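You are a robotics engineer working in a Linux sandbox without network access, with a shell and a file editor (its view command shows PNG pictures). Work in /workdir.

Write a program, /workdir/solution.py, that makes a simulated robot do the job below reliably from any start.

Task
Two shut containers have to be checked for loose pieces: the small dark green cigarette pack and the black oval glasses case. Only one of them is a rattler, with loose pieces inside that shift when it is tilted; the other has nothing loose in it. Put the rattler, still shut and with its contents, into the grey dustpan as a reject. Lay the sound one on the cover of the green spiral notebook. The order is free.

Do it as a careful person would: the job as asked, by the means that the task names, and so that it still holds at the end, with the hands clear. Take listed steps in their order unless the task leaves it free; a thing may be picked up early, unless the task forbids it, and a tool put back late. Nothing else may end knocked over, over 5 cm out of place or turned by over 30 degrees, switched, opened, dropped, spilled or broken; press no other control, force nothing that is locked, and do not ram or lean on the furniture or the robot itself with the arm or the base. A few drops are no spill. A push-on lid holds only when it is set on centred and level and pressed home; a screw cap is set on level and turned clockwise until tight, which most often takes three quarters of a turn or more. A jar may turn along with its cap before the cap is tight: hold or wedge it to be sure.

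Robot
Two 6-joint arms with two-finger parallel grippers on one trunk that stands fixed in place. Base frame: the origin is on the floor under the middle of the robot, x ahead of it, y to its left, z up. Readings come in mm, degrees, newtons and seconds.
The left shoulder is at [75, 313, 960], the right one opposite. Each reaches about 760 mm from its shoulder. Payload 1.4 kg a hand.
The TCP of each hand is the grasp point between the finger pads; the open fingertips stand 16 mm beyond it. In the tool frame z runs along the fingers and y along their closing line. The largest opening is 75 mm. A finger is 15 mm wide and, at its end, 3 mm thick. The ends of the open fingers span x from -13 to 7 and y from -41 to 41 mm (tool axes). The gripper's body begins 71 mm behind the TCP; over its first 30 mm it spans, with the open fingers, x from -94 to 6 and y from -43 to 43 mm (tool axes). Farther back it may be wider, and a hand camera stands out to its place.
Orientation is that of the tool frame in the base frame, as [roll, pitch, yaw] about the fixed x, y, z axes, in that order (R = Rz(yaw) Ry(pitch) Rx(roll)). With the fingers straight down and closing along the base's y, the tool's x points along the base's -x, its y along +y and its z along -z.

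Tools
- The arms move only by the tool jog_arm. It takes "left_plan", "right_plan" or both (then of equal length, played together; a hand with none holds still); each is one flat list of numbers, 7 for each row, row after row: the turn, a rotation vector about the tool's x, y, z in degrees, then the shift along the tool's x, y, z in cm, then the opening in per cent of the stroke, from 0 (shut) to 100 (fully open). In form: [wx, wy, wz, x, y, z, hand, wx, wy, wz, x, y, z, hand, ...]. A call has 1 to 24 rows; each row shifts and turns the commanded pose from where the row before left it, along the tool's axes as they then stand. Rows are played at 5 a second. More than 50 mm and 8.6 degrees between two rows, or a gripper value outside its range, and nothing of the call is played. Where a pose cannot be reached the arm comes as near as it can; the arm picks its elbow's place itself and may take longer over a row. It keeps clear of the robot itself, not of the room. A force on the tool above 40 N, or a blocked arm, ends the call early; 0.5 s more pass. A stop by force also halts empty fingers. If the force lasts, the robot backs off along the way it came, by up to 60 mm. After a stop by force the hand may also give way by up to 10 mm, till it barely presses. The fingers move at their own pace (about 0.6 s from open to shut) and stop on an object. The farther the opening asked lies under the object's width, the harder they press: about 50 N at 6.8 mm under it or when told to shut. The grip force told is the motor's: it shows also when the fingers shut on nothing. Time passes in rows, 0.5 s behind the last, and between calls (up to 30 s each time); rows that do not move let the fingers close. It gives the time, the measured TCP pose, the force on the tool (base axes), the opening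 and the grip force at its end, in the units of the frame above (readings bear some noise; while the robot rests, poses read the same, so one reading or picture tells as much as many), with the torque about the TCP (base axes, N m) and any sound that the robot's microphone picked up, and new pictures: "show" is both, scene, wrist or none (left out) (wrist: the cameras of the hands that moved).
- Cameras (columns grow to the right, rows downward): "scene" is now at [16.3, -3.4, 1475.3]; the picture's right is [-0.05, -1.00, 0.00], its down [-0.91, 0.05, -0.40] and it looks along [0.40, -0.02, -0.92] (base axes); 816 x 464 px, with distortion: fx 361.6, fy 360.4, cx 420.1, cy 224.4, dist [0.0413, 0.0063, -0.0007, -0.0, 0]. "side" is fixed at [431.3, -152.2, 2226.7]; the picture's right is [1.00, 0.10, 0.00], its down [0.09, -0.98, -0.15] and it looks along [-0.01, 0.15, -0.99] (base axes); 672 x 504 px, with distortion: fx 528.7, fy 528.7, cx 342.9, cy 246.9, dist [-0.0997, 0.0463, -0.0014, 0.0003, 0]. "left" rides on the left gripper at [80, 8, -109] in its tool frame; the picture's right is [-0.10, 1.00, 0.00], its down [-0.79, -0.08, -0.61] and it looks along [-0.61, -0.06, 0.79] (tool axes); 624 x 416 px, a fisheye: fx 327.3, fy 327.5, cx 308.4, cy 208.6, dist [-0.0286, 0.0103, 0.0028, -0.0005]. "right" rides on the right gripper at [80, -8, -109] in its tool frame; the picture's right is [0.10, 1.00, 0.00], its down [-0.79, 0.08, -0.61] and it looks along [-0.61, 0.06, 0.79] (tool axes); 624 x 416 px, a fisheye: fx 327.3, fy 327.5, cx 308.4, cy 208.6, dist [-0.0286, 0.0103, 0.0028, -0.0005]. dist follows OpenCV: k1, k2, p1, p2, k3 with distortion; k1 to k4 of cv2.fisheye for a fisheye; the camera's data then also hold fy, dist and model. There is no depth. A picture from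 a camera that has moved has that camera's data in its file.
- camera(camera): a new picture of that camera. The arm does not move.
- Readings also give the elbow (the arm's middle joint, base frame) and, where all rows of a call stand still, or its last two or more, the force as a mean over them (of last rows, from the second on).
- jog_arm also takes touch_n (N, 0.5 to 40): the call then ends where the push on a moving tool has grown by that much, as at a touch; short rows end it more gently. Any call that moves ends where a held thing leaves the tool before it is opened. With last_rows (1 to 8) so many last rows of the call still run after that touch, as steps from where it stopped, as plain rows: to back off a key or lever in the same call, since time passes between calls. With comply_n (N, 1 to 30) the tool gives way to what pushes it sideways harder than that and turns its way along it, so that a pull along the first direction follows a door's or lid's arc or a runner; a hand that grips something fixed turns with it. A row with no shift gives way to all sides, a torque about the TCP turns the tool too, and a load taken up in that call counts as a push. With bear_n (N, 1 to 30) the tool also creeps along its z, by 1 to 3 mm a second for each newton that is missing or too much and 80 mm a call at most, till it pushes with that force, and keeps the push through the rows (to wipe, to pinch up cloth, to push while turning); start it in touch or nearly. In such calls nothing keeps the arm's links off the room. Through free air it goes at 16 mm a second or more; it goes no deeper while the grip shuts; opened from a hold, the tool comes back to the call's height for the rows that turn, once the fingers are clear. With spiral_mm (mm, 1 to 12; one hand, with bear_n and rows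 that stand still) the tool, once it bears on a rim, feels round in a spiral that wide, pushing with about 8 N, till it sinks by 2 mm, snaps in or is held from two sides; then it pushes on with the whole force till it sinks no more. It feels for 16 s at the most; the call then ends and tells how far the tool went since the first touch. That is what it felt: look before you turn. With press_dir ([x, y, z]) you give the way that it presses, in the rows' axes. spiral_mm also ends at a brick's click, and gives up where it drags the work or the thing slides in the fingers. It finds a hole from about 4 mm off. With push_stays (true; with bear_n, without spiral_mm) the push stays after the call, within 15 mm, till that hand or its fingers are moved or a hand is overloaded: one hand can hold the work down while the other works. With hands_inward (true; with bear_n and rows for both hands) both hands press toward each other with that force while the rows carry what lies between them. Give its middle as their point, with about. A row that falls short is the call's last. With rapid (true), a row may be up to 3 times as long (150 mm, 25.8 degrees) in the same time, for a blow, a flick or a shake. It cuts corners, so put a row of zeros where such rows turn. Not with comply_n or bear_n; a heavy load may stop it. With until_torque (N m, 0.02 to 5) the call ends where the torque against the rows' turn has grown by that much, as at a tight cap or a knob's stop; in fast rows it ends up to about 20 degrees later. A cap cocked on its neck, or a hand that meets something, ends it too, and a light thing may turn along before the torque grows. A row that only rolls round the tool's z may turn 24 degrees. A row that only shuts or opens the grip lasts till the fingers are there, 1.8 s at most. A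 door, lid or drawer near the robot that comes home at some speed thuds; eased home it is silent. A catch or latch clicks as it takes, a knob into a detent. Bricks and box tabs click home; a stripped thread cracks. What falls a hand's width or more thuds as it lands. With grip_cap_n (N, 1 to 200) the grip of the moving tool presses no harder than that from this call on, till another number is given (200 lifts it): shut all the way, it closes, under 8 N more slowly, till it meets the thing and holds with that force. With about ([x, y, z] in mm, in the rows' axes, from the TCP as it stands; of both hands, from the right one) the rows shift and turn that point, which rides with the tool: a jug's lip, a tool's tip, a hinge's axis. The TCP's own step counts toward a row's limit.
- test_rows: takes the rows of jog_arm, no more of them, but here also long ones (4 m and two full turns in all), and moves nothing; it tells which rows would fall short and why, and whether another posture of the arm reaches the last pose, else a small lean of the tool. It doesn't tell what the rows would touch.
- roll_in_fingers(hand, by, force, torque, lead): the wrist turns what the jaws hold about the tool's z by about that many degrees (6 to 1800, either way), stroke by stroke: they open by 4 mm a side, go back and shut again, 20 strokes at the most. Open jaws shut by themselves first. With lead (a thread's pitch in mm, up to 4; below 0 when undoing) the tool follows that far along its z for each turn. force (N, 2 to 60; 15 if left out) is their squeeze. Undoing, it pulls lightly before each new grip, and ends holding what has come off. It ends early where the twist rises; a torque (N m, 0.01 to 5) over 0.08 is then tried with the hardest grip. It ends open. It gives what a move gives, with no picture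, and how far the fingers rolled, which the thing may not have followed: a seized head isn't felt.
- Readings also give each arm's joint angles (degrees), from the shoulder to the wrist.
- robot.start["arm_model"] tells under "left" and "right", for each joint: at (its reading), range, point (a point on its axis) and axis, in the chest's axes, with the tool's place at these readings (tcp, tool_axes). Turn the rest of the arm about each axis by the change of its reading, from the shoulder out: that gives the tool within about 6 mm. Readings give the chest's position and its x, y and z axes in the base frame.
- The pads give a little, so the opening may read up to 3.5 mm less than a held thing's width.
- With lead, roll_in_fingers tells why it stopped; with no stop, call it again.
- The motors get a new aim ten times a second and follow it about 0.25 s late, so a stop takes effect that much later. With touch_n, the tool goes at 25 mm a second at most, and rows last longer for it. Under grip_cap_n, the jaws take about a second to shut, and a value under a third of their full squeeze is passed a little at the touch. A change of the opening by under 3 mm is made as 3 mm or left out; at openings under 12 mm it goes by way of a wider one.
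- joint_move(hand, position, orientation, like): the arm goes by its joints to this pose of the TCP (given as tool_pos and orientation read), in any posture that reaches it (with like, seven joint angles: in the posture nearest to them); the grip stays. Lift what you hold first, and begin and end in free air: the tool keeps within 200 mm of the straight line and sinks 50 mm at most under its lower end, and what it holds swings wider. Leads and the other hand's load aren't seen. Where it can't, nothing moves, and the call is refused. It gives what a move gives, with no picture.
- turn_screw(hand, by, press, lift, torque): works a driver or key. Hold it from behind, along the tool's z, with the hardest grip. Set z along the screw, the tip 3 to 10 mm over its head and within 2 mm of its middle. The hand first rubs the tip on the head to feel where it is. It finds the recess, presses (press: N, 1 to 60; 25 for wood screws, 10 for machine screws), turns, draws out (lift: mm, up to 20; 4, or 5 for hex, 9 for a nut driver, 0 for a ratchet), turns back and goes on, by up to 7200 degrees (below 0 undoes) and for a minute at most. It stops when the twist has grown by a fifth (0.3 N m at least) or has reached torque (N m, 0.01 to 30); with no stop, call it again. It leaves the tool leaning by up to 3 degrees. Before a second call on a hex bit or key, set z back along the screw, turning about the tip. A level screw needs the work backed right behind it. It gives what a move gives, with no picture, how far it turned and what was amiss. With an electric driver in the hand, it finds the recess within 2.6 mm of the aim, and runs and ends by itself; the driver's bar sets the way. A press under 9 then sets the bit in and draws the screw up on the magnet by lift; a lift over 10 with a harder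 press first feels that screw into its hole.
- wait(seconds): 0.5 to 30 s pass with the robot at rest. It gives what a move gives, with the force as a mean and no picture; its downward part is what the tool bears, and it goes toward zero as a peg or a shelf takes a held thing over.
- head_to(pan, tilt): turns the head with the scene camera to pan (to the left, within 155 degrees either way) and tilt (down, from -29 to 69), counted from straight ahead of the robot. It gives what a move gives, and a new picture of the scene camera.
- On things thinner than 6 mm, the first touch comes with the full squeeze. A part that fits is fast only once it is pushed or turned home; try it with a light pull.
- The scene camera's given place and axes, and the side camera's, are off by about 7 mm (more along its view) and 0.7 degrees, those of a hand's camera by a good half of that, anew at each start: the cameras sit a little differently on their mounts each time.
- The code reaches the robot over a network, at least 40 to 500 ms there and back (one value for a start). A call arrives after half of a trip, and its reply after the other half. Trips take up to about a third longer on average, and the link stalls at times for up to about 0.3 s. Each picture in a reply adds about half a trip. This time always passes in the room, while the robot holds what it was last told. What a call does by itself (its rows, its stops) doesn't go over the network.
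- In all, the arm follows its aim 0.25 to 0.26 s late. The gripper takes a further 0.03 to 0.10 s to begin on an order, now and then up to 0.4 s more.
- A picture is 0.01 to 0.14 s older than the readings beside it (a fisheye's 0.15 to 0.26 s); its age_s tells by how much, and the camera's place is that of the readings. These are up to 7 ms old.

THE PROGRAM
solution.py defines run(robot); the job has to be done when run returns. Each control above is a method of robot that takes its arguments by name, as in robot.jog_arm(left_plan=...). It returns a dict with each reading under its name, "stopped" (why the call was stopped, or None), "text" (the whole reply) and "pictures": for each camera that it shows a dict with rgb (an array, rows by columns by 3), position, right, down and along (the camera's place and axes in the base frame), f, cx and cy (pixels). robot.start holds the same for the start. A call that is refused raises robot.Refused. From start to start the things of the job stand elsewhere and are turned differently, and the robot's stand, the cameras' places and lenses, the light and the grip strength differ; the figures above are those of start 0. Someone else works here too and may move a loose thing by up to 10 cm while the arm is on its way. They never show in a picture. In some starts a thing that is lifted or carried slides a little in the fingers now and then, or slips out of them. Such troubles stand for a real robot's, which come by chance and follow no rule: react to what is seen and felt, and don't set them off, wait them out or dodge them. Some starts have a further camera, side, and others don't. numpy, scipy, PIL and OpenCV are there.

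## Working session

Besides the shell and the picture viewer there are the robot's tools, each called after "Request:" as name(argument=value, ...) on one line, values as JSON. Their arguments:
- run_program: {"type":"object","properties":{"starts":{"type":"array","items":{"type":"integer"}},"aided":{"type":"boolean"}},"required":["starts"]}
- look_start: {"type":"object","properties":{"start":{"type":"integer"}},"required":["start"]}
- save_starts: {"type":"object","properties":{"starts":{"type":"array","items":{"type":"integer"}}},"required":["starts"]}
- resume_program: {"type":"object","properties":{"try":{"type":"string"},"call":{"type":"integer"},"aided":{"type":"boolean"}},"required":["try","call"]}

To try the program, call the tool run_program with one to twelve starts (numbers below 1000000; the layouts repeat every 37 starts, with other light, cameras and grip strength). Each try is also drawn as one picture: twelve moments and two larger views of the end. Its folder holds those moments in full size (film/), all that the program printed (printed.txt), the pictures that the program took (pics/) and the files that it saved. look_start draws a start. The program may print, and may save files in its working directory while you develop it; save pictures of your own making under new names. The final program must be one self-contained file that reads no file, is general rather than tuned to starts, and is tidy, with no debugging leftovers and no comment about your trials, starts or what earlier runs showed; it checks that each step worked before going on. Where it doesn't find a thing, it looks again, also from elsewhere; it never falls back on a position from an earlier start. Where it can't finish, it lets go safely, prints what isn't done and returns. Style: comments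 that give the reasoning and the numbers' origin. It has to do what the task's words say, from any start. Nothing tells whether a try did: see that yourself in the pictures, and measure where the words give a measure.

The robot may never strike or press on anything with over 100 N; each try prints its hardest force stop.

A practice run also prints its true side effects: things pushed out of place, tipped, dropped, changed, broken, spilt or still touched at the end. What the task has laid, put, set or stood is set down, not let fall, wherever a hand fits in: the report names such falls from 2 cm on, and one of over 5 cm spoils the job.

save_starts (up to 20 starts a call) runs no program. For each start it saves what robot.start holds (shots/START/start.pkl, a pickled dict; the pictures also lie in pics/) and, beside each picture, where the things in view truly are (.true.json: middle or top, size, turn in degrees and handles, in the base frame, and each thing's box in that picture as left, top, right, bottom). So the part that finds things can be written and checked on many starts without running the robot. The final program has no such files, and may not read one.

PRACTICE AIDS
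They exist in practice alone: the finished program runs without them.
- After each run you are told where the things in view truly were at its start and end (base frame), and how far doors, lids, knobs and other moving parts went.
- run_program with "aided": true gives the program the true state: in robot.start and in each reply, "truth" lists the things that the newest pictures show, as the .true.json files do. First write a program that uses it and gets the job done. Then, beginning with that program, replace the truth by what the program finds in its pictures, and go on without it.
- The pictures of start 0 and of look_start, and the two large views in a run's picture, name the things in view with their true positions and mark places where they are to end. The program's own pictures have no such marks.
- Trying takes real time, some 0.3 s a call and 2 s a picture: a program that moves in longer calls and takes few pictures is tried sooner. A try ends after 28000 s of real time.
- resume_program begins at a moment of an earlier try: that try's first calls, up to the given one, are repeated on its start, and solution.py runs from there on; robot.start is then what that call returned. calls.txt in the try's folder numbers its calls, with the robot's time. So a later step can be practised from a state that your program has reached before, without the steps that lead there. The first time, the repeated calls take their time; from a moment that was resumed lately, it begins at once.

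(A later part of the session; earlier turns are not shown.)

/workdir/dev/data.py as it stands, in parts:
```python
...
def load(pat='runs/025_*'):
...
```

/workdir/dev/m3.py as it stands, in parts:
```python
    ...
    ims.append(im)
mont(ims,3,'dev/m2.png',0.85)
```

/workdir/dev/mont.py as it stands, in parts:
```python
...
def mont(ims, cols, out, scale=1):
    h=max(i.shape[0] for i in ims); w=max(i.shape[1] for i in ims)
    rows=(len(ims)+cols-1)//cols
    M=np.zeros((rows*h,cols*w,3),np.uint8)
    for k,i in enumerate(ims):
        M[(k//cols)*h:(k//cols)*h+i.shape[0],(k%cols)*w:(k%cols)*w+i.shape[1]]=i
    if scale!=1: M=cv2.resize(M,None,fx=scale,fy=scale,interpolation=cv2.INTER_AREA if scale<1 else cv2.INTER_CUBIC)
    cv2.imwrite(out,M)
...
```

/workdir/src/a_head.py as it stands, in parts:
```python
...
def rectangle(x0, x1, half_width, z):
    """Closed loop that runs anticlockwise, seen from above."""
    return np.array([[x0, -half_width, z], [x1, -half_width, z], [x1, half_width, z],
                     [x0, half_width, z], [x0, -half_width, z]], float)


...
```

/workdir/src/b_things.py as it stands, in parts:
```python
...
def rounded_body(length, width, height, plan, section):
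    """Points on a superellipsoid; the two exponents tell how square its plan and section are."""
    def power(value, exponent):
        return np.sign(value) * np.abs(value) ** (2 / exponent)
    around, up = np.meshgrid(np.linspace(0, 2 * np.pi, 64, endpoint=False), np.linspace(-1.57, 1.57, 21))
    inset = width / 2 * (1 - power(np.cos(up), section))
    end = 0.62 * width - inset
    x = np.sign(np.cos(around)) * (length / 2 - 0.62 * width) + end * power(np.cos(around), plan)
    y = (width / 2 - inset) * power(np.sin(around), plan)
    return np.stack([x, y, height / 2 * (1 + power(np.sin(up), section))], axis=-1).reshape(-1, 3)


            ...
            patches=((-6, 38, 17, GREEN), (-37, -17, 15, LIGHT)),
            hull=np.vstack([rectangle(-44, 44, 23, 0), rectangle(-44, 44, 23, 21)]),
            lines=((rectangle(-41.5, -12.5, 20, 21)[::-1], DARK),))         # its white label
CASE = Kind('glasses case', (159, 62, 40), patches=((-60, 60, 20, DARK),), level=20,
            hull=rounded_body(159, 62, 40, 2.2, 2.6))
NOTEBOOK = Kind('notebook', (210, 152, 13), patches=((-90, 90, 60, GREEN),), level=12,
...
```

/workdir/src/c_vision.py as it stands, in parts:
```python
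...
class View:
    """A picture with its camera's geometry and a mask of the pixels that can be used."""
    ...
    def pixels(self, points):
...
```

```bash
cd /workdir; cat src/c_vision.py
```

```text
# ------------------------------------------------------------------------------------ vision

class View:
    """A picture with its camera's geometry and a mask of the pixels that can be used."""

    def __init__(self, picture):
        self.place = np.array(picture['position'], float)
        u, _, v = np.linalg.svd(np.array([picture['right'], picture['down'], picture['along']], float))
        self.axes = u @ v
        self.focal = np.array([picture['f'], picture.get('fy', picture['f'])])
        self.centre = np.array([picture['cx'], picture['cy']])
        self.dist = np.array(picture.get('dist', np.zeros(5)), float)
        self.fisheye = picture.get('model') == 'fisheye'
        # Logarithms make edges equally strong in bright and dim light; the 6 calms the grain of black.
        rgb = np.asarray(picture['rgb'], np.float32)
        self.log = np.log(cv2.GaussianBlur(rgb, (0, 0), 0.6) + 6)
        red, green, blue = np.moveaxis(self.log, 2, 0)
        dark = -self.log.max(axis=2)
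        # Most of the room is light grey, which gives its brightness and the camera's colour cast. The
        # greens looked for are far from red but may lean to blue.
        cast = np.clip(np.median(green - red), -0.2, 0.15)
        self.features = np.dstack([dark - np.percentile(dark, 30), np.minimum(green - red - cast, green - blue + 0.25)])
        dark, green = np.moveaxis(self.features, 2, 0)
        self.paint = np.clip(np.dstack([(dark - 0.45) / 0.3, (green - 0.05) / 0.1,
                                        np.minimum((0.8 - dark) / 0.3, (0.25 - green) / 0.1)]), 0, 1)
        self.usable = np.zeros(rgb.shape[:2], np.uint8)
        self.usable[2:-2, 2:-2] = 1
        if self.fisheye:        # the corners beyond 64 degrees are black
            v, u = np.indices(self.usable.shape)
            self.usable[np.hypot(u - self.centre[0], v - self.centre[1]) > 1.03 * self.focal[0]] = 0

    def pixels(self, points):
        q = (np.asarray(points, float) - self.place) @ self.axes.T
        k = self.dist
        if self.fisheye:
            r = np.maximum(np.hypot(q[..., 0], q[..., 1]), 1e-9)
            t = np.arctan2(r, q[..., 2])
            xy = q[..., :2] * (t * np.polyval([k[3], k[2], k[1], k[0], 1], np.minimum(t * t, 1.5)) / r)[..., None]
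        else:
            x, y = (q[..., i] / np.maximum(q[..., 2], 1.0) for i in (0, 1))
            r2 = np.minimum(x * x + y * y, 3.0)     # the lens model holds only inside the picture
            g = np.polyval([k[4], k[1], k[0], 1], r2)
            xy = np.stack([x * g + 2 * k[2] * x * y + k[3] * (r2 + 2 * x * x),
                           y * g + 2 * k[3] * x * y + k[2] * (r2 + 2 * y * y)], axis=-1)
        return np.clip(xy * self.focal + self.centre, -5000, 5000)

    def sample(self, image, pixels):
        """The image's values at a 2-D array of pixels, and whether each of them can be used."""
        u, v = (np.ascontiguousarray(pixels[..., i], np.float32) for i in (0, 1))
        return (cv2.remap(image, u, v, cv2.INTER_LINEAR, borderMode=cv2.BORDER_REPLICATE),
                cv2.remap(self.usable, u, v, cv2.INTER_NEAREST) > 0)

    def hide(self, points, margin=4):
        """Mask whatever lies behind the convex hull of these points."""
        hull = cv2.convexHull(np.round(self.pixels(points)).astype(np.int32))
        cv2.fillConvexPoly(self.usable, hull, 0)
        cv2.polylines(self.usable, [hull], True, 0, 2 * margin)


def cut(lines, spacing):
    """Cut polylines into short pieces: their starts, their ends and their sort of edge."""
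    starts, ends, sorts = [], [], []
    for line, sort in lines:
        points = along(line, 2 + int(np.linalg.norm(np.diff(line, axis=0), axis=1).sum() / spacing))
        starts.append(points[:-1])
        ends.append(points[1:])
        sorts += [sort] * (len(points) - 1)
    return np.vstack(starts), np.vstack(ends), np.array(sorts)


def edges_of(kind, eye, pieces):
    """The edges that a thing shows to a camera at `eye`, both in the thing's own frame."""
    lines = list(kind.lines)
    if kind.hull is not None:
        sight = -eye / np.linalg.norm(eye)
        right = np.cross(sight, [1.0, 0.0, 0.0])
        right /= np.linalg.norm(right)
        q = (kind.hull - eye) @ np.array([right, np.cross(right, sight), sight]).T
        rim = cv2.convexHull((1000 * q[:, :2] / q[:, 2:]).astype(np.float32), returnPoints=False).ravel()
        lines.append((kind.hull[np.r_[rim, rim[0]]], DARK))
    return cut(lines, 2 * (kind.size[0] + kind.size[1]) / pieces)


def fit_edges(view, edges, project, spread, reaches):
    """Adjust parameters until a model's edges lie on the picture's.

    edges(p) gives the model's pieces of edge, project(p, points) their pixels. The parameters start
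    at zero and are held there with the standard deviations `spread`. Each round looks for edges as
    many pixels to either side as `reaches` says. Returns the parameters, the share of the model's
    edges that is in view, and the share of those that the picture confirms.
    """
    spread = np.asarray(spread, float)
    p = np.zeros(len(spread))
    for reach in reaches:
        starts, ends, sorts = edges(p)
        middles = (starts + ends) / 2
        at = project(p, middles)
        run = project(p, ends) - project(p, starts)
        normal = run[:, ::-1] * [1, -1] / np.maximum(np.linalg.norm(run, axis=1), 1e-6)[:, None]
        # A step is the difference of the means to both sides. They are wide in the early rounds, so
        # that print and the case's thin strap hardly count. All is sampled in half pixels.
        band = max(4, min(int(1.4 * reach), 20))
        steps = np.arange(-2 * reach, 2 * reach + 1) / 2
        across = (np.arange(-2 * reach - band, 2 * reach + band) + 0.5) / 2
        profile, usable = view.sample(view.features, at[:, None] + across[:, None] * normal[:, None])
        profile = np.where((sorts == GREEN)[:, None], profile[..., 1], profile[..., 0])
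        sums = np.cumsum(np.pad(profile, ((0, 0), (1, 0))), axis=1)
        rise = (sums[:, 2 * band:] - 2 * sums[:, band:-band] + sums[:, :-2 * band]) / band
        rise *= usable[:, 2 * band - 1:] & usable[:, :1 - 2 * band]
        rise[sorts == ANY] = np.abs(rise[sorts == ANY])
        best = np.argmax(rise * np.exp(-0.5 * (steps / (reach + 2)) ** 2), axis=1)
        rows = np.arange(len(best))
        peak = np.clip(rise - 0.6 * rise[rows, best][:, None], 0, None) * (np.abs(steps - steps[best][:, None]) <= 2)
        offset = peak @ steps / np.maximum(peak.sum(axis=1), 1e-9)
        seen = usable[:, usable.shape[1] // 2]
        found = seen & (rise[rows, best] > 0.1)         # about three times the grain
        slope = np.stack([((project(p + 0.01 * step, middles) - at) * normal).sum(axis=1) / 0.01
                          for step in np.diag(spread)], axis=1)
        change = np.zeros(len(p))
        for scale in np.geomspace(reach, max(reach / 5, 0.7), 6):
            # Stray edges (shadows, print, the case's strap) fade as the scale shrinks. Neighbouring
            # pieces err alike, so each counts as uncertain by three times the scale.
            weight = found / (1 + ((offset - slope @ change) / scale) ** 2) ** 2 / (3 * scale) ** 2
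            change = np.linalg.solve(slope.T * weight @ slope + np.eye(len(p)), slope.T * weight @ offset - p / spread)
        p = p + change * spread
    confirmed = found & (np.abs(offset - slope @ change) < 1.6)
    return p, seen.mean(), confirmed.sum() / max(seen.sum(), 1)


@dataclass(frozen=True, eq=False)
class Sighting:
    thing: Thing
    tilt: np.ndarray        # rotation from the camera's reported axes to its true ones
    seen: float             # share of its edges that is in view
    quality: float          # share of those that is confirmed; halved if its colours are wrong


def refine(view, thing, pivot=None, reaches=(6, 4, 3, 3)):
    """Fit a thing that lies level near this guess.

    Its height is fitted too, by its size in the picture. With a pivot (the TCP,
    for a hand's camera) so is the hand's tilt, as the hand lies up to 6 degrees from its reading.
    """
    def decode(p):
        tilt = np.eye(3) if pivot is None else Rotation.from_rotvec([p[4], p[5], 0]).as_matrix()
        return replace(thing, place=thing.place + p[:3], yaw=thing.yaw + p[3]), tilt

    def frame(p):
        moved, tilt = decode(p)
        return moved.frame if pivot is None else pose(pivot - tilt.T @ pivot, tilt.T) @ moved.frame

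    spread = [30, 30, 10, 0.3] + ([] if pivot is None else [rad(3), rad(3)])
    p, seen, confirmed = fit_edges(
        view, lambda p: edges_of(thing.kind, apply(np.linalg.inv(frame(p)), view.place), 120),
        lambda p, points: view.pixels(apply(frame(p), points)), spread, reaches)
    colours = [1.0]
    for spots, colour in thing.kind.spots():
        paint, usable = view.sample(view.paint, view.pixels(apply(frame(p), spots))[None])
        if usable.any():        # print, glare or a thing on top may cover up to 40 % of a patch
            colours.append(paint[..., colour][usable].mean() / 0.6)
    return Sighting(*decode(p), seen, confirmed * (1 + min(colours)) / 2)


class Plan:
    """A picture laid flat on a level plane: a square of cells, rows along x and columns along y."""

    def __init__(self, view, middle, radius, cell):
        self.cell = cell
        ticks = np.arange(-radius, radius + cell, cell)
        self.places = np.asarray(middle, float) + np.stack(
            [*np.meshgrid(ticks, ticks, indexing='ij'), np.zeros((len(ticks),) * 2)], axis=-1)
        self.pixels = view.pixels(self.places)


def candidates(view, kind, middle, radius, count):
    """The likeliest poses of a thing within a radius: its edges are slid and turned over the plan."""
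    cell = 3.0 if kind is PACK else 5.0
    pad = int((0.5 * np.hypot(*kind.size[:2]) + 60) / cell)
    plan = Plan(view, middle + kind.level * UP, radius + pad * cell, cell)
    features, usable = view.sample(cv2.GaussianBlur(view.features, (0, 0), 1.5 if view.fisheye else 0.4), plan.pixels)
    features = cv2.GaussianBlur(features, (0, 0), 1.0)
    usable = cv2.erode(usable.astype(np.uint8), np.ones((3, 3)))
    slopes = [[np.float32(usable * g) for g in np.gradient(features[..., k])] for k in (0, 1)]
    paint = cv2.GaussianBlur(view.sample(view.paint, plan.pixels)[0] * usable[..., None], (0, 0), 1.0)
    matches = {}

    def match(sort, sector):
        """How well each cell suits an edge that faces this way; capped, so no one edge rules."""
        if (sort, sector) not in matches:
            gx, gy = slopes[int(sort == GREEN)]
            c, s = np.float32(np.cos(sector * np.pi / 18)), np.float32(np.sin(sector * np.pi / 18))
            across, aslant = gx * c + gy * s, np.abs(gy * c - gx * s)
            fit = (0.5 * np.abs(across) if sort == ANY else across) - 0.5 * aslant
            matches[sort, sector] = np.clip(fit / 0.12, 0, 1)
        return matches[sort, sector]

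    side = len(usable) - 2 * pad
    best, best_yaw = np.zeros((side, side), np.float32), np.zeros((side, side))
    for yaw in np.arange(0, 2 * np.pi if kind.two_ended else np.pi, rad(9 if kind is PACK else 4)):
        frame = Thing(kind, middle, yaw).frame
        starts, ends, sorts = edges_of(kind, apply(np.linalg.inv(frame), view.place), 28)
        rays = apply(frame, np.stack([starts, ends])) - view.place
        flat = view.place + rays * (middle[2] + kind.level - view.place[2]) / rays[..., 2:] - middle
        score = np.zeros_like(best)
        for start, end, sort in zip(*flat, sorts):
            i, j = pad + np.clip(np.round((start + end)[:2] / 2 / cell).astype(int), -pad, pad)
            score += match(sort, int(round(bearing(end - start) * 18 / np.pi + 9)) % 36)[i:i + side, j:j + side]
        colours = [sum(paint[i:i + side, j:j + side, colour] for i, j in
                       pad + np.round((apply(frame, spots) - middle)[:, :2] / cell).astype(int)) / len(spots)
                   for spots, colour in kind.spots()]
        score *= (1 + np.minimum(np.min(colours, axis=0) / 0.6, 1)) / len(sorts)
        best_yaw[score > best] = yaw
        best = np.maximum(best, score)
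    found = []
    for _ in range(count):
        i, j = np.unravel_index(np.argmax(best), best.shape)
        found.append(Thing(kind, plan.places[i + pad, j + pad] - kind.level * UP, best_yaw[i, j]))
        cv2.circle(best, (int(j), int(i)), int(kind.size[1] / 3 / cell), 0, -1)
    return found


def rank(sighting):
    return sighting.quality * min(1, sighting.seen + 0.4)


def find_from_head(view, kind, middle, radius):
    """The best sighting of a thing around `middle`, on a support of that height."""
    guesses = candidates(view, kind, middle, radius, 6)
    if kind is PACK:        # its silhouette depends much on where it lies, so look again around each
        guesses = [candidates(view, kind, guess.place, 25, 1)[0] for guess in guesses]
    if kind.two_ended:
        guesses += [replace(guess, yaw=guess.yaw + np.pi) for guess in guesses]
    best = max((refine(view, guess) for guess in guesses), key=rank)
    # From so far, size tells the height poorly: slide the thing along the line of sight to its support.
    sight = best.thing.place - view.place
    return replace(best, thing=replace(best.thing, place=view.place + sight * (middle[2] - view.place[2]) / sight[2]))


def find_from_hand(view, expected, pivot):
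    """The best sighting of a thing near where it is expected, or up to 130 mm off if it was moved."""
    reaches = (18, 12, 8, 5, 3, 3)
    guesses = [expected] + candidates(view, expected.kind, expected.place, 130, 3)
    if expected.kind.two_ended:
        guesses += [replace(guess, yaw=guess.yaw + np.pi) for guess in guesses[1:]]
    best = max((refine(view, guess, pivot, reaches) for guess in guesses), key=rank)
    # A fit may have caught on a shadow or on the strap, so try again from a little to each side.
    again = [replace(best.thing, place=apply(best.thing.frame, step) * [1, 1, 0] + expected.place * UP)
             for step in ([0, 0, 0], [12, 0, 0], [-12, 0, 0], [0, 5, 0], [0, -5, 0])]
    return max([best] + [refine(view, guess, pivot, reaches[1:]) for guess in again], key=rank)


def fit_mount(view, tool):
    """Where the open fingers truly are in a hand camera's picture.

    The camera sits some 3 mm off on its mount, half of what the case leaves free beside each finger.
    Returns the shift, in the tool's axes, and the share of the fingers' outline that was confirmed.
    """
    outline = np.array([[6.5, 58.5, -45], [6.5, 49.5, -24], [6.5, 45, -12], [6.5, 42.5, 0], [6.5, 40.5, 12],
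                        [6, 39, 17], [0, 38, 17], [-6, 37.5, 13], [-13, 37.5, 6], [-25, 37.5, -12], [-40, 37.5, -35]])
    edges = cut([(outline, DARK), (outline[::-1] * [1, -1, 1], DARK)], 2.0)
    shift, _, confirmed = fit_edges(view, lambda p: edges, lambda p, points: view.pixels(apply(tool, points + p)),
                                    [4, 4, 4], (24, 14, 9, 5, 3, 3))
    return shift, confirmed


def hide_hand(view, tool, width):
    """Mask the fingers and the gripper's body in its own camera's picture."""
    for side in (1, -1):
        for part in ([[7, 0, 17], [7, 4, 14], [-13, 0, 8], [7, 8, -14], [-27, 0, -14]],
                     [[7, 8, -14], [-27, 0, -14], [7, 27, -54], [7, 27, -68], [-65, 0, -68]]):
            view.hide(apply(tool, (np.array(part) + [0, width / 2, 0]) * [1, side, 1]))
    view.hide(apply(tool, [[6, y, z] for y in range(-60, 61, 20) for z in (-62, -100)]))
```

```bash
cd /workdir; cat dev/lib0.py; cat dev/e14.py; cat dev/fake.py
```

```text
import pickle, time
import cv2
import numpy as np
from scipy.spatial.transform import Rotation as Rot

DESK = 743.0
UPPER, FORE, FORE_BEND, WRIST, SH_OUT = 264.0, 252.3, np.radians(13.76), 74.0, 20.0
TCP_OFF = np.array([44.0, 0.0, 166.3])
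LO = np.radians([-148, -88, 2, -88, -88, -118]); HI = np.radians([148, 118, 175, 88, 88, 118])

def rx(a): c, s = np.cos(a), np.sin(a); return np.array([[1, 0, 0], [0, c, -s], [0, s, c]])
def ry(a): c, s = np.cos(a), np.sin(a); return np.array([[c, 0, s], [0, 1, 0], [-s, 0, c]])
def rz(a): c, s = np.cos(a), np.sin(a); return np.array([[c, -s, 0], [s, c, 0], [0, 0, 1]])
def pose(p, R):
    T = np.eye(4); T[:3, :3] = R; T[:3, 3] = p; return T
def wrap(a): return (a + np.pi) % (2 * np.pi) - np.pi
def grip_rot(heading, lean): return rz(heading) @ ry(np.pi - lean)

class Arm:
    def __init__(self, robot, side):
        self.robot, self.side = robot, side
        self.sg = -1.0 if side == 'left' else 1.0
        self.root = np.array([60.0, -300.0 * self.sg, 960.0])
        self.r = robot.start
        self.cmd = self.pose
        self.grip = 100.0
        self.log = []
    def get(self, k): return self.r[self.side + '_' + k]
    @property
    def pose(self): return pose(self.get('tool_pos'), Rot.from_euler('xyz', self.get('orientation'), degrees=True).as_matrix())
    @property
    def q(self):
        j = np.radians(self.get('joint angles')); s = self.sg
        return np.array([s * j[0], j[1], j[3], j[4], s * (j[5] - np.pi / 2), s * j[6]])
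    def chain(self, q):
        A = rz(q[0]); up = np.array([0, 0, 1.0])
        sh = self.root + A[:, 0] * SH_OUT
        el = sh + A @ ry(q[1]) @ up * UPPER
        wr = el + A @ ry(q[1] + q[2] - FORE_BEND) @ up * FORE
        B = A @ ry(q[1] + q[2] + q[3]); wp = wr + B[:, 2] * WRIST
        R = B @ rx(q[4]) @ rz(q[5])
        return [self.root, sh, el, wr, wp, wp], [up, A[:, 1], A[:, 1], A[:, 1], B[:, 0], R[:, 2]], pose(wp + R @ TCP_OFF, R)
    def fk(self, q): return self.chain(q)[2]
    def jac(self, q):
        P, A, T = self.chain(q)
        return np.array([np.r_[np.cross(a, T[:3, 3] - p) / 1000, a] for p, a in zip(P, A)]).T
    def ik(self, T):
        R = T[:3, :3]; w = T[:3, 3] - R @ TCP_OFF - self.root
        a = np.arctan2(w[1], w[0]); M = rz(-a) @ R
        phi = np.arctan2(M[0, 2], M[2, 2]) % (2 * np.pi)
        r = np.hypot(w[0], w[1]) - SH_OUT - WRIST * np.sin(phi); z = w[2] - WRIST * np.cos(phi)
        c = (r * r + z * z - UPPER ** 2 - FORE ** 2) / (2 * UPPER * FORE)
        if abs(c) > 1: return None
        e = np.arccos(c); s = np.arctan2(r, z) - np.arctan2(FORE * np.sin(e), UPPER + FORE * c); e += FORE_BEND
        return np.array([a, s, e, phi - s - e, -np.arcsin(M[1, 2]), np.arctan2(M[1, 0], M[1, 1])])
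    def ok(self, T, m=3):
        q = self.ik(T); m = np.radians(m)
        return q is not None and (q > LO + m).all() and (q < HI - m).all()
    def play(self, path, tag='', **kw):
        rows = []; T = self.cmd
        for N in path:
            D = np.linalg.inv(T) @ N
            rows.append([*np.degrees(Rot.from_matrix(D[:3, :3]).as_rotvec()), *(D[:3, 3] / 10), self.grip]); T = N
        for i in range(0, len(rows), 24):
            k = dict(kw)
            if i + 24 < len(rows): k.pop('show', None)
            self.r = self.robot.jog_arm(**{self.side + '_plan': [float(v) for row in rows[i:i + 24] for v in row]}, **k)
            self.cmd = path[min(i + 24, len(rows)) - 1]
            self.note(tag)
        return self.r
    def note(self, tag):
        r = self.r
        self.log.append(dict(tag=tag, cmd=self.cmd.copy(), r={k: v for k, v in r.items()}))
        known = ('time_s', 'left_', 'right_', 'chest', 'head', 'left joints', 'right joints')
        extra = [l for l in r['text'].split('\n') if not l.startswith(known)]
        say('%s %-8s t%.1f cmd%s err%s F%s w%.1f g%.1f' % (self.side[0], tag, r['time_s'], np.round(self.cmd[:3, 3]), np.round(self.pose[:3, 3] - self.cmd[:3, 3], 1), r.get(self.side + '_mean force', self.get('contact_force')), self.get('width'), self.get('grasp_force')), r['stopped'] or '', *extra)
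    def line(self, T, mm=30, deg=6, hold=0, **kw):
        A = self.cmd; v = Rot.from_matrix(A[:3, :3].T @ T[:3, :3]).as_rotvec(); d = T[:3, 3] - A[:3, 3]
        n = max(1, int(np.ceil(max(np.linalg.norm(d) / mm, np.degrees(np.linalg.norm(v)) / deg))))
        return self.play([pose(A[:3, 3] + d * k / n, A[:3, :3] @ Rot.from_rotvec(v * k / n).as_matrix()) for k in range(1, n + 1)] + [T] * hold, **kw)
    def swing(self, T, mm=35, deg=7, hold=0, **kw):
        a, b = self.ik(self.cmd), self.ik(T)
        assert b is not None, T
        n = 1
        while True:
            P = [self.fk(a + (b - a) * k / n) for k in range(n + 1)]
            if all(np.linalg.norm(x[:3, 3] - y[:3, 3]) <= mm and np.degrees(Rot.from_matrix(x[:3, :3].T @ y[:3, :3]).magnitude()) <= deg for x, y in zip(P, P[1:])): break
            n += 1
        return self.play(P[1:] + [T] * hold, **kw)
    def settle(self, T, n=3, tol=1.5, **kw):
        for _ in range(n):
            dq = self.ik(T) - self.ik(self.pose)
            if np.linalg.norm(self.pose[:3, 3] - T[:3, 3]) < tol: break
            self.line(self.fk(self.ik(self.cmd) + dq), tag='settle', **kw)
    def park(self, **kw):
        return self.swing(self.fk(np.radians([-self.sg * 72, 10, 88, 80, 0, 0])), tag='park', **kw)

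def things(r): return {t['name']: t for t in (r['truth']['things'] if isinstance(r['truth'], dict) else r['truth'])}
def dump(*arms):
    pickle.dump({a.side: a.log for a in arms}, open('log.pkl', 'wb'))
def say(*a):
    with open('trace.txt', 'a') as f: print(*a, file=f)
def pull_in(A, T, m=5):
    T = T.copy()
    for _ in range(80):
        q = A.ik(T)
        if q is not None and q[2] > np.radians(35): return T
        d = T[:3, 3] - A.root; d[2] = 0; T[:3, 3] -= 5 * d / np.linalg.norm(d)
def fine(A, T):
    q = A.ik(T); return A.ok(T, 5) and q[2] > np.radians(33)
def back(T, d): return pose(T[:3, 3] - d * T[:3, 2], T[:3, :3])
def grasp(A, p, axis, leans):
    az = np.arctan2(*(p - A.root)[1::-1])
    for l in leans:
        for h in sorted([axis, axis + np.pi], key=lambda h: abs(wrap(h - az))):
            T = pose(p, grip_rot(h, np.radians(l)))
            if fine(A, T) and fine(A, back(T, 70)): return T, h
    return None, az
def run(robot):
    L, R = Arm(robot, 'left'), Arm(robot, 'right')
    go = dict(mm=70, deg=14, rapid=True)
    try:
        L.park(**go); R.park(**go)
        L.r = robot.head_to(pan=5, tilt=55); L.note('survey'); T = things(L.r)
        c = T['glasses case']; p = np.array(c['centre'], float)
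        G, h = grasp(L, p, np.radians(c['yaw']), [30, 20, 10, 0])
        V = pull_in(L, pose(p + [-30 * np.cos(h), -30 * np.sin(h), 105], grip_rot(h, 0)))
        L.swing(V, hold=1, show='both', tag='case1', **go)
        L.swing(back(G, 65), hold=1, show='wrist', tag='case2')
        L.swing(back(G, 130), **go)
        n = np.array(T['notebook']['centre'], float); az = np.arctan2(*(n - L.root)[1::-1])
        L.swing(pull_in(L, pose(n + [0, 0, 110], grip_rot(az, np.radians(25)))), hold=1, show='both', tag='book', **go)
        c = T['cigarette pack']; a = np.radians(c['yaw'] + 90); p = np.array(c['centre'], float) + 6 * np.array([np.cos(a), np.sin(a), 1])
        G, h = grasp(L, p, a, [0, 10, 20, 30])
        V = pull_in(L, pose(p + [-30 * np.cos(h), -30 * np.sin(h), 105], grip_rot(h, 0 if G is not None else .2)))
        L.swing(V, hold=1, show='both', tag='pack1', **go)
        if G is not None:
            L.swing(back(G, 55), hold=1, show='wrist', tag='pack2')
        else:
            L.grip = 0
            for l in range(10, 66, 2):
                Rm = grip_rot(h, np.radians(l)) @ rz(np.pi / 2 * (1 if p[1] > 330 else -1))
                D = pose(p + [0, 0, 50] - Rm @ [-3, 0, 16], Rm)
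                if fine(L, D): break
            L.swing(pull_in(L, D), hold=1, show='both', tag='drag', **go)
        L.swing(back(L.cmd, 80), **go)
        d = T['dustpan']; a = np.radians(d['yaw']); p = np.array(d['centre'], float) + [45 * np.cos(a), 45 * np.sin(a), 110]
        az = np.arctan2(*(p - R.root)[1::-1])
        R.swing(pull_in(R, pose(p, grip_rot(az, 0))), hold=1, show='both', tag='pan', **go)
    finally:
        dump(L, R)
# kinematic stand-in for the robot: only checks that a program's rows are legal
import sys,pickle,json,glob; sys.path.insert(0,'dev')
import numpy as np
from scipy.spatial.transform import Rotation as Rot
class Fake:
    def __init__(s,n):
        s.start=pickle.load(open(f'shots/{n}/start.pkl','rb')); t={}
        for f in glob.glob(f'shots/{n}/pics/*.true.json'):
            for x in json.load(open(f))['things']: t[x['name']]=x
        s.start['truth']=list(t.values()); s.rows=0
    def jog_arm(s,left_plan=None,right_plan=None,rapid=False,**k):
        for p in (left_plan,right_plan):
            if p:
                a=np.array(p).reshape(-1,7); f=3 if rapid else 1; s.rows+=len(a)+2.5
                assert len(a)<=24 and np.linalg.norm(a[:,:3],axis=1).max()<=8.6*f and np.linalg.norm(a[:,3:6],axis=1).max()<=5*f
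        return s.start
    def head_to(s,**k): return s.start
if __name__=='__main__':
    import runpy,os
    m=runpy.run_path('solution.py')
    for n in range(37):
        r=Fake(n)
        try: m['run'](r); print(n,round(r.rows/5),end='; ')
        except Exception as e: print(n,repr(e)[:80])
    for f in('log.pkl','trace.txt'):
        if os.path.exists(f): os.remove(f)
```

```bash
cd /workdir; cat dev/data.py dev/vt.py dev/t5.py dev/t1.py; cat dev/mont.py dev/pics.py
```

```text
import sys,pickle,glob; sys.path.insert(0,'dev')
import numpy as np, cv2
from mont import mont
def load(pat='runs/025_*'):
    out=[]
    for run in sorted(glob.glob(pat),key=lambda s:int(s.split('start')[1])):
        L=pickle.load(open(run+'/log.pkl','rb'))
        for side,es in L.items():
            for e in es:
                for cam,p in (e['r'].get('pictures') or {}).items():
                    out.append(dict(start=int(run.split('start')[1]),side=side,tag=e['tag'],cam=cam,pic=p,r=e['r'],truth={t['name']:t for t in e['r'].get('truth',[])}))
    return out
if __name__=='__main__':
    D=load(); tags=sys.argv[1].split(','); scene=sys.argv[2]=='scene'
    ims=[]
    for d in D:
        if d['tag'] in tags and (d['cam']=='scene')==scene:
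            im=d['pic']['rgb'][:,:,::-1].copy(); cv2.putText(im,f"{d['start']} {d['tag']}",(5,25),0,.8,(0,255,255),2); ims.append(im)
    mont(ims,int(sys.argv[3]),'dev/m1.png',float(sys.argv[4]))
import sys,pickle,json,glob,time; sys.path.insert(0,'dev')
exec(''.join(open(f).read() for f in sorted(glob.glob('src/[a-c]_*.py'))))
from data import load; from mont import mont
KINDS=[PACK,CASE,NOTEBOOK,DUSTPAN]
def true_thing(kind,t):
    yaw=rad(t['yaw']+(90 if kind in(PACK,NOTEBOOK) else 0)); p=np.array([*t['centre'][:2],t['foot_top_z'][0]])
    if kind is CASE and abs(p[2]-DESK)<3: p[2]=DESK
    return Thing(kind,p+turn(2,yaw)[:,0]*{PACK:6,DUSTPAN:64.5}.get(kind,0),yaw)
def draw(im,view,s,pivot=None,col=(0,255,255),k=1,off=(0,0)):
    F=s.thing.frame if pivot is None else pose(pivot-s.tilt.T@pivot,s.tilt.T)@s.thing.frame
    a,b,_=edges_of(s.thing.kind,apply(np.linalg.inv(F),view.place),80)
    for u in (view.pixels(apply(F,a))-off+.5)*k: cv2.circle(im,(int(u[0]),int(u[1])),1,col,-1)
def err(a,b):
    dy=wrap(a.yaw-b.yaw) if a.kind.two_ended else wrap(2*(a.yaw-b.yaw))/2
    return np.r_[a.place-b.place,np.degrees(dy)]
def scenes():
    out=[(f"s{d['start']}",d['pic'],d['truth']) for d in load() if d['tag']=='survey']
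    for n in range(37):
        d=pickle.load(open(f'shots/{n}/start.pkl','rb'))['pictures']['scene']
        out.append((str(n),d,{x['name']:x for x in json.load(open(f'shots/{n}/pics/000_scene.true.json'))['things']}))
    return out
def tool_of(r,side): return pose(r[side+'_tool_pos'],Rotation.from_euler('xyz',r[side+'_orientation'],degrees=True).as_matrix())
def wrist_views(tags,D=None):
    D=D or load(); M={}; out=[]
    for d in D:
        if d['cam']!='scene' and d['r'][d['cam']+'_width']>73:
            m,q=fit_mount(View(d['pic']),tool_of(d['r'],d['cam'])); key=d['start'],d['cam']
            M.setdefault(key,[]).append((q,m))
    for d in D:
        if d['cam']!='scene' and d['tag'] in tags:
            v=View(d['pic']); T=tool_of(d['r'],d['cam']); v.place=v.place-T[:3,:3]@max(M[d['start'],d['cam']],key=lambda x:x[0])[1]
            hide_hand(v,T,d['r'][d['cam']+'_width']); out.append((d,v,T))
    return out,M
exec(open('dev/vt.py').read())
np.set_printoptions(precision=1,suppress=True,linewidth=200)
D=load(); W,M=wrist_views(['case1','case2','pack1','pack2','drag','book'],D)
for k,m in M.items():
    if 0: print(k,np.round([x[0] for x in m],2),np.std([x[1] for x in m if x[0]>.85],0))
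S={d['start']:d['truth'] for d in D if d['tag']=='survey'}
ims=[]
for d,v,T in W:
    k={'c':CASE,'b':NOTEBOOK}.get(d['tag'][0],PACK)
    s=find_from_hand(v,true_thing(k,S[d['start']][k.name]),T[:3,3])
    tt=true_thing(k,(d['truth'] if k.name in d['truth'] else S[d['start']])[k.name])
    if d['tag']!='book': print(d['start'],d['tag'],'q%.2f s%.2f'%(s.quality,s.seen),err(s.thing,tt),np.degrees(Rotation.from_matrix(s.tilt).as_rotvec())[:2])
    im=d['pic']['rgb'][:,:,::-1].copy(); im[v.usable==0,2]+=40; draw(im,v,s,T[:3,3])
    if d['start'] in(3,9,14) : ims.append(im)
mont(ims,5,'dev/m1.png',.55)
exec(open('dev/vt.py').read())
np.set_printoptions(precision=2,suppress=True,linewidth=200)
E={k:[] for k in KINDS}
for name,pic,T in scenes():
    v=View(pic); out=[]
    for k in KINDS:
        s=find_from_head(v,k,np.array([550,50,DESK]),620)
        if k.name in T:
            e=err(s.thing,true_thing(k,T[k.name])); good=np.hypot(*e[:2])<35 and abs(e[3])<10
            if good: E[k].append(e)
            out.append(('%.2f ' if good else '(%.2f)')%s.quality)
        else: out.append('[%.2f]'%s.quality)
    print(name,*out,end=' | ')
for k in KINDS: print('\n',k.name,np.mean(E[k],0),np.std(E[k],0),np.abs(E[k]).max(0))
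import sys, cv2, numpy as np, pickle
def mont(ims, cols, out, scale=1):
    h=max(i.shape[0] for i in ims); w=max(i.shape[1] for i in ims)
    rows=(len(ims)+cols-1)//cols
    M=np.zeros((rows*h,cols*w,3),np.uint8)
    for k,i in enumerate(ims):
        M[(k//cols)*h:(k//cols)*h+i.shape[0],(k%cols)*w:(k%cols)*w+i.shape[1]]=i
    if scale!=1: M=cv2.resize(M,None,fx=scale,fy=scale,interpolation=cv2.INTER_AREA if scale<1 else cv2.INTER_CUBIC)
    cv2.imwrite(out,M)
if __name__=='__main__':
    cam=sys.argv[1]; a,b=int(sys.argv[2]),int(sys.argv[3])
    ims=[]
    for s in range(a,b):
        d=pickle.load(open(f'shots/{s}/start.pkl','rb'))
        im=d['pictures'][cam]['rgb'][:,:,::-1].copy()
        cv2.putText(im,str(s),(10,im.shape[0]-10),0,1,(0,255,255),2)
        ims.append(im)
    mont(ims,int(sys.argv[4]),sys.argv[5])
import sys,glob,pickle; sys.path.insert(0,'dev')
from mont import *
run=sorted(glob.glob('runs/*'))[-1] if len(sys.argv)<2 else sys.argv[1]
F=[f for f in sorted(glob.glob(run+'/pics/*.png')) if '000_' not in f]
if len(sys.argv)>2: F=eval('F[%s]'%sys.argv[2])
ims=[]
for f in F:
    im=cv2.resize(cv2.imread(f),(520,330),interpolation=cv2.INTER_AREA); cv2.putText(im,f.split('/')[-1][:-4],(5,320),0,.6,(0,255,255),2); ims.append(im)
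mont(ims,3,'dev/m1.png')
```

View /workdir/start0/pics/000_scene.png

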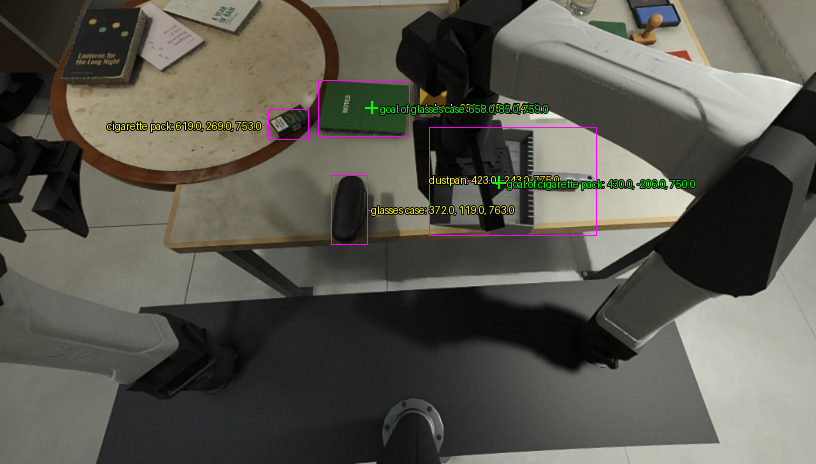

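```bash
cd /workdir; python - <<'E'
import re
s=open('src/b_things.py').read()
s=s.replace("rectangle(-44, 44, 23, 0), rectangle(-44, 44, 23, 21)","rectangle(-43.8, 43.8, 23, 0), rectangle(-43.8, 43.8, 23, 20.5)")
s=s.replace("rectangle(-41.5, -12.5, 20, 21)[::-1]","rectangle(-41.5, -13.5, 18.8, 20.5)[::-1]")
s=s.replace("rounded_body(159, 62, 40, 2.2, 2.6)","rounded_body(159, 61, 38.5, 2.4, 2.6)").replace("(159, 62, 40), patches","(159, 61, 39), patches")
s=s.replace("np.linspace(0, 2 * np.pi, 64, endpoint=False)","(np.arange(64) + 0.5) * np.pi / 32")
open('src/b_things.py','w').write(s)
E
time python dev/t5.py
```

```text
1 case1 q0.96 s1.00 [ -0.6 -16.8  -0.8   1.1] [-0.8  0.8]
1 case2 q0.91 s1.00 [ -1.7 -16.2   1.6  -0. ] [-0.2 -0.3]
1 pack1 q1.00 s1.00 [ 2.3 -0.6  1.5  0.3] [1.4 3.2]
1 drag q0.83 s0.90 [-1.1  7.7 14.4 -1.5] [2.8 3.3]
3 case1 q0.92 s1.00 [-11.1   9.3  -4.8   5.9] [0.4 0.6]
3 case2 q0.92 s1.00 [-10.7   2.7  -2.8   5. ] [0.4 0.3]
3 pack1 q0.73 s1.00 [-1.1 14.1 -6.1  5.4] [-0.3 -3.5]
3 drag q0.87 s1.00 [10.8  1.8 -5.   4.7] [ 2.7 -2.5]
5 case1 q0.98 s1.00 [-3.5  5.6 -4.1  3.2] [ 0.1 -1.6]
5 case2 q0.75 s0.96 [ 0.9  2.  -8.6  2. ] [-0.1 -3.5]
5 pack1 q1.00 s1.00 [ 0.9  3.6 -0.3  2.9] [-0.1 -4.9]
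5 pack2 q1.00 s1.00 [ 0.8  2.2 -7.   2.7] [ 0.7 -5.4]
8 case1 q0.94 s1.00 [ 0.  -3.6 -4.2 -2.7] [-0.6 -0.5]
8 case2 q0.86 s1.00 [-3.1 -2.3 -2.  -2.2] [ 0.1 -0.6]
8 pack1 q1.00 s1.00 [  1.2 -13.3  -0.1  -1.8] [-2.5 -0.7]
8 drag q0.88 s0.90 [ 3.6 -2.3  4.5 -2.2] [-2.8 -1.2]
9 case1 q0.96 s1.00 [ 1.1  0.9 -3.6 -0.1] [ 0.4 -0.3]
9 case2 q0.85 s1.00 [ 2.6  2.6 -0.2 -0.4] [ 0.5 -0.9]
9 pack1 q0.98 s1.00 [-0.8  2.6  1.8  0.1] [ 2.  -0.7]
9 drag q0.83 s1.00 [2.  0.8 6.5 0.7] [ 2.1 -0.4]
14 case1 q0.93 s1.00 [ 0.8  2.2 -3.4 -1.5] [-0.9  0.4]
14 case2 q0.75 s0.85 [ 9.5 -7.7  6.9 -0.2] [ 0.5 -1.4]
14 pack1 q1.00 s1.00 [ 4.2 -1.9 -1.4 -1.9] [0.1 0.8]
14 drag q0.88 s0.97 [ 4.3 -1.   3.8 -1.3] [-0.3 -0.5]
16 case1 q0.92 s1.00 [-2.3  1.  -3.9 -0.4] [-0.2  0.5]
16 case2 q0.86 s0.98 [ 1.3 -2.7 -4.8 -0.7] [-1.4 -0. ]
16 pack1 q0.87 s1.00 [-0.3 -6.6 -0.6 -1.2] [ 0.6 -1.5]
16 pack2 q0.95 s1.00 [ 0.3 -0.2 -5.  -1. ] [ 0.7 -2. ]
19 case1 q0.92 s1.00 [-2.2  0.4  0.3 -2.4] [0.9 1.6]
19 case2 q0.75 s1.00 [ 0.   1.7  2.2 -2. ] [-0.1  1.2]
19 pack1 q0.98 s1.00 [ -1.3 -10.5   0.6  -2.3] [-0.4  1.5]
19 drag q0.83 s0.91 [-0.6 -5.4  6.2 -1.9] [-3.6  0.7]
real	0m8.535s
user	0m7.834s
sys	0m0.725s
```

View /workdir/dev/m1.png

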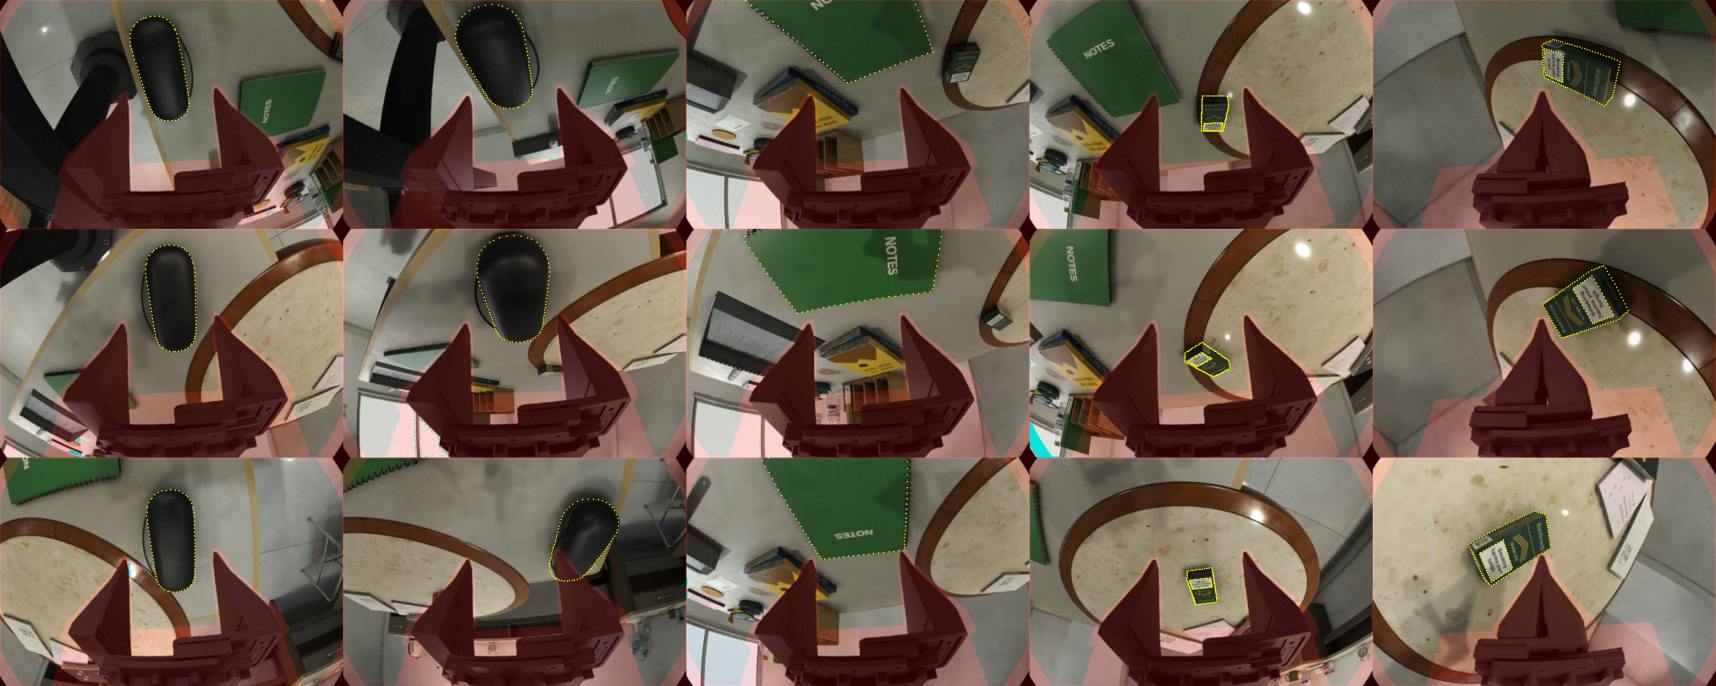

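```bash
cd /workdir; cat dev/ortho_all.py; python - <<'E'
import json
for f in ['shots/0/pics/000_scene.true.json','shots/0/pics/000_side.true.json']:
    d=json.load(open(f)); print(d.keys())
    for t in d['things']: print({k:v for k,v in t.items() if k!='box'})
E
```

```text
import sys,pickle,json; sys.path.insert(0,'dev')
from cam0 import *; from mont import mont
ims=[]
X=np.arange(1050,100,-4.); Y=np.arange(850,-750,-4.)
P=np.stack([*np.meshgrid(X,Y,indexing='ij'),np.full((len(X),len(Y)),743.)],-1)
for s in range(int(sys.argv[1]),int(sys.argv[2])):
    d=pickle.load(open(f'shots/{s}/start.pkl','rb'))['pictures']
    c=Cam(d.get('side',d['scene'])); uv=c.proj(P).astype(np.float32)
    im=cv2.remap(c.rgb[:,:,::-1],uv[...,0],uv[...,1],cv2.INTER_LINEAR).copy()
    for y in(300,-300):
        cv2.circle(im,(int((850-y)/4),int((1050-60)/4)),int(540/4),(0,0,255),1)
    cv2.putText(im,str(s),(5,20),0,.7,(0,255,255),2); ims.append(im)
mont(ims,4,'dev/m1.png')
dict_keys(['time_s', 'things'])
{'name': 'cigarette pack', 'centre': [619.0, 269.0, 753.0], 'size': [46.0, 76.0, 21.0], 'yaw': -146.0, 'tilt': 0, 'foot_top_z': [743.0, 764.0]}
{'name': 'dustpan', 'centre': [423.0, -243.0, 775.0], 'size': [343.0, 245.0, 64.0], 'yaw': 80.0, 'tilt': 0, 'foot_top_z': [743.0, 807.0], 'handles': [[403.0, -360.0, 792.0]]}
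{'name': 'glasses case', 'centre': [372.0, 119.0, 763.0], 'size': [159.0, 64.0, 40.0], 'yaw': -6.0, 'tilt': 1, 'foot_top_z': [742.0, 784.0]}
{'name': 'notebook', 'centre': [658.0, 85.0, 749.0], 'size': [155.0, 210.0, 13.0], 'yaw': -7.0, 'tilt': 0, 'foot_top_z': [743.0, 756.0]}
dict_keys(['time_s', 'things'])
{'name': 'cigarette pack', 'centre': [619.0, 269.0, 753.0], 'size': [46.0, 76.0, 21.0], 'yaw': -146.0, 'tilt': 0, 'foot_top_z': [743.0, 764.0]}
{'name': 'dustpan', 'centre': [423.0, -243.0, 775.0], 'size': [343.0, 245.0, 64.0], 'yaw': 80.0, 'tilt': 0, 'foot_top_z': [743.0, 807.0], 'handles': [[403.0, -360.0, 792.0]]}
{'name': 'glasses case', 'centre': [372.0, 119.0, 763.0], 'size': [159.0, 64.0, 40.0], 'yaw': -6.0, 'tilt': 1, 'foot_top_z': [742.0, 784.0]}
{'name': 'notebook', 'centre': [658.0, 85.0, 749.0], 'size': [155.0, 210.0, 13.0], 'yaw': -7.0, 'tilt': 0, 'foot_top_z': [743.0, 756.0]}
```

```bash
cd /workdir; cat > dev/ortho2.py <<'E'
exec(open('dev/vt.py').read())
ims=[]
X=np.arange(950,150,-3.5); Y=np.arange(700,-400,-3.5)
P=np.stack([*np.meshgrid(X,Y,indexing='ij'),np.full((len(X),len(Y)),743.)],-1)
for s in range(37):
    d=pickle.load(open(f'shots/{s}/start.pkl','rb'))['pictures']
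    p=d['scene']; v=View(p); uv=v.pixels(P).astype(np.float32)
    im=cv2.remap(p['rgb'][:,:,::-1],uv[...,0],uv[...,1],cv2.INTER_LINEAR).copy()
    for y in(300,-300):
        cv2.circle(im,(int((700-y)/3.5),int((950-60)/3.5)),int(560/3.5),(0,0,255),1)
    cv2.putText(im,str(s),(5,20),0,.7,(0,255,255),2); ims.append(im)
mont(ims[:20],5,'dev/m1.png'); mont(ims[20:],5,'dev/m2.png')
E
python dev/ortho2.py
```

```text
(no output)
```

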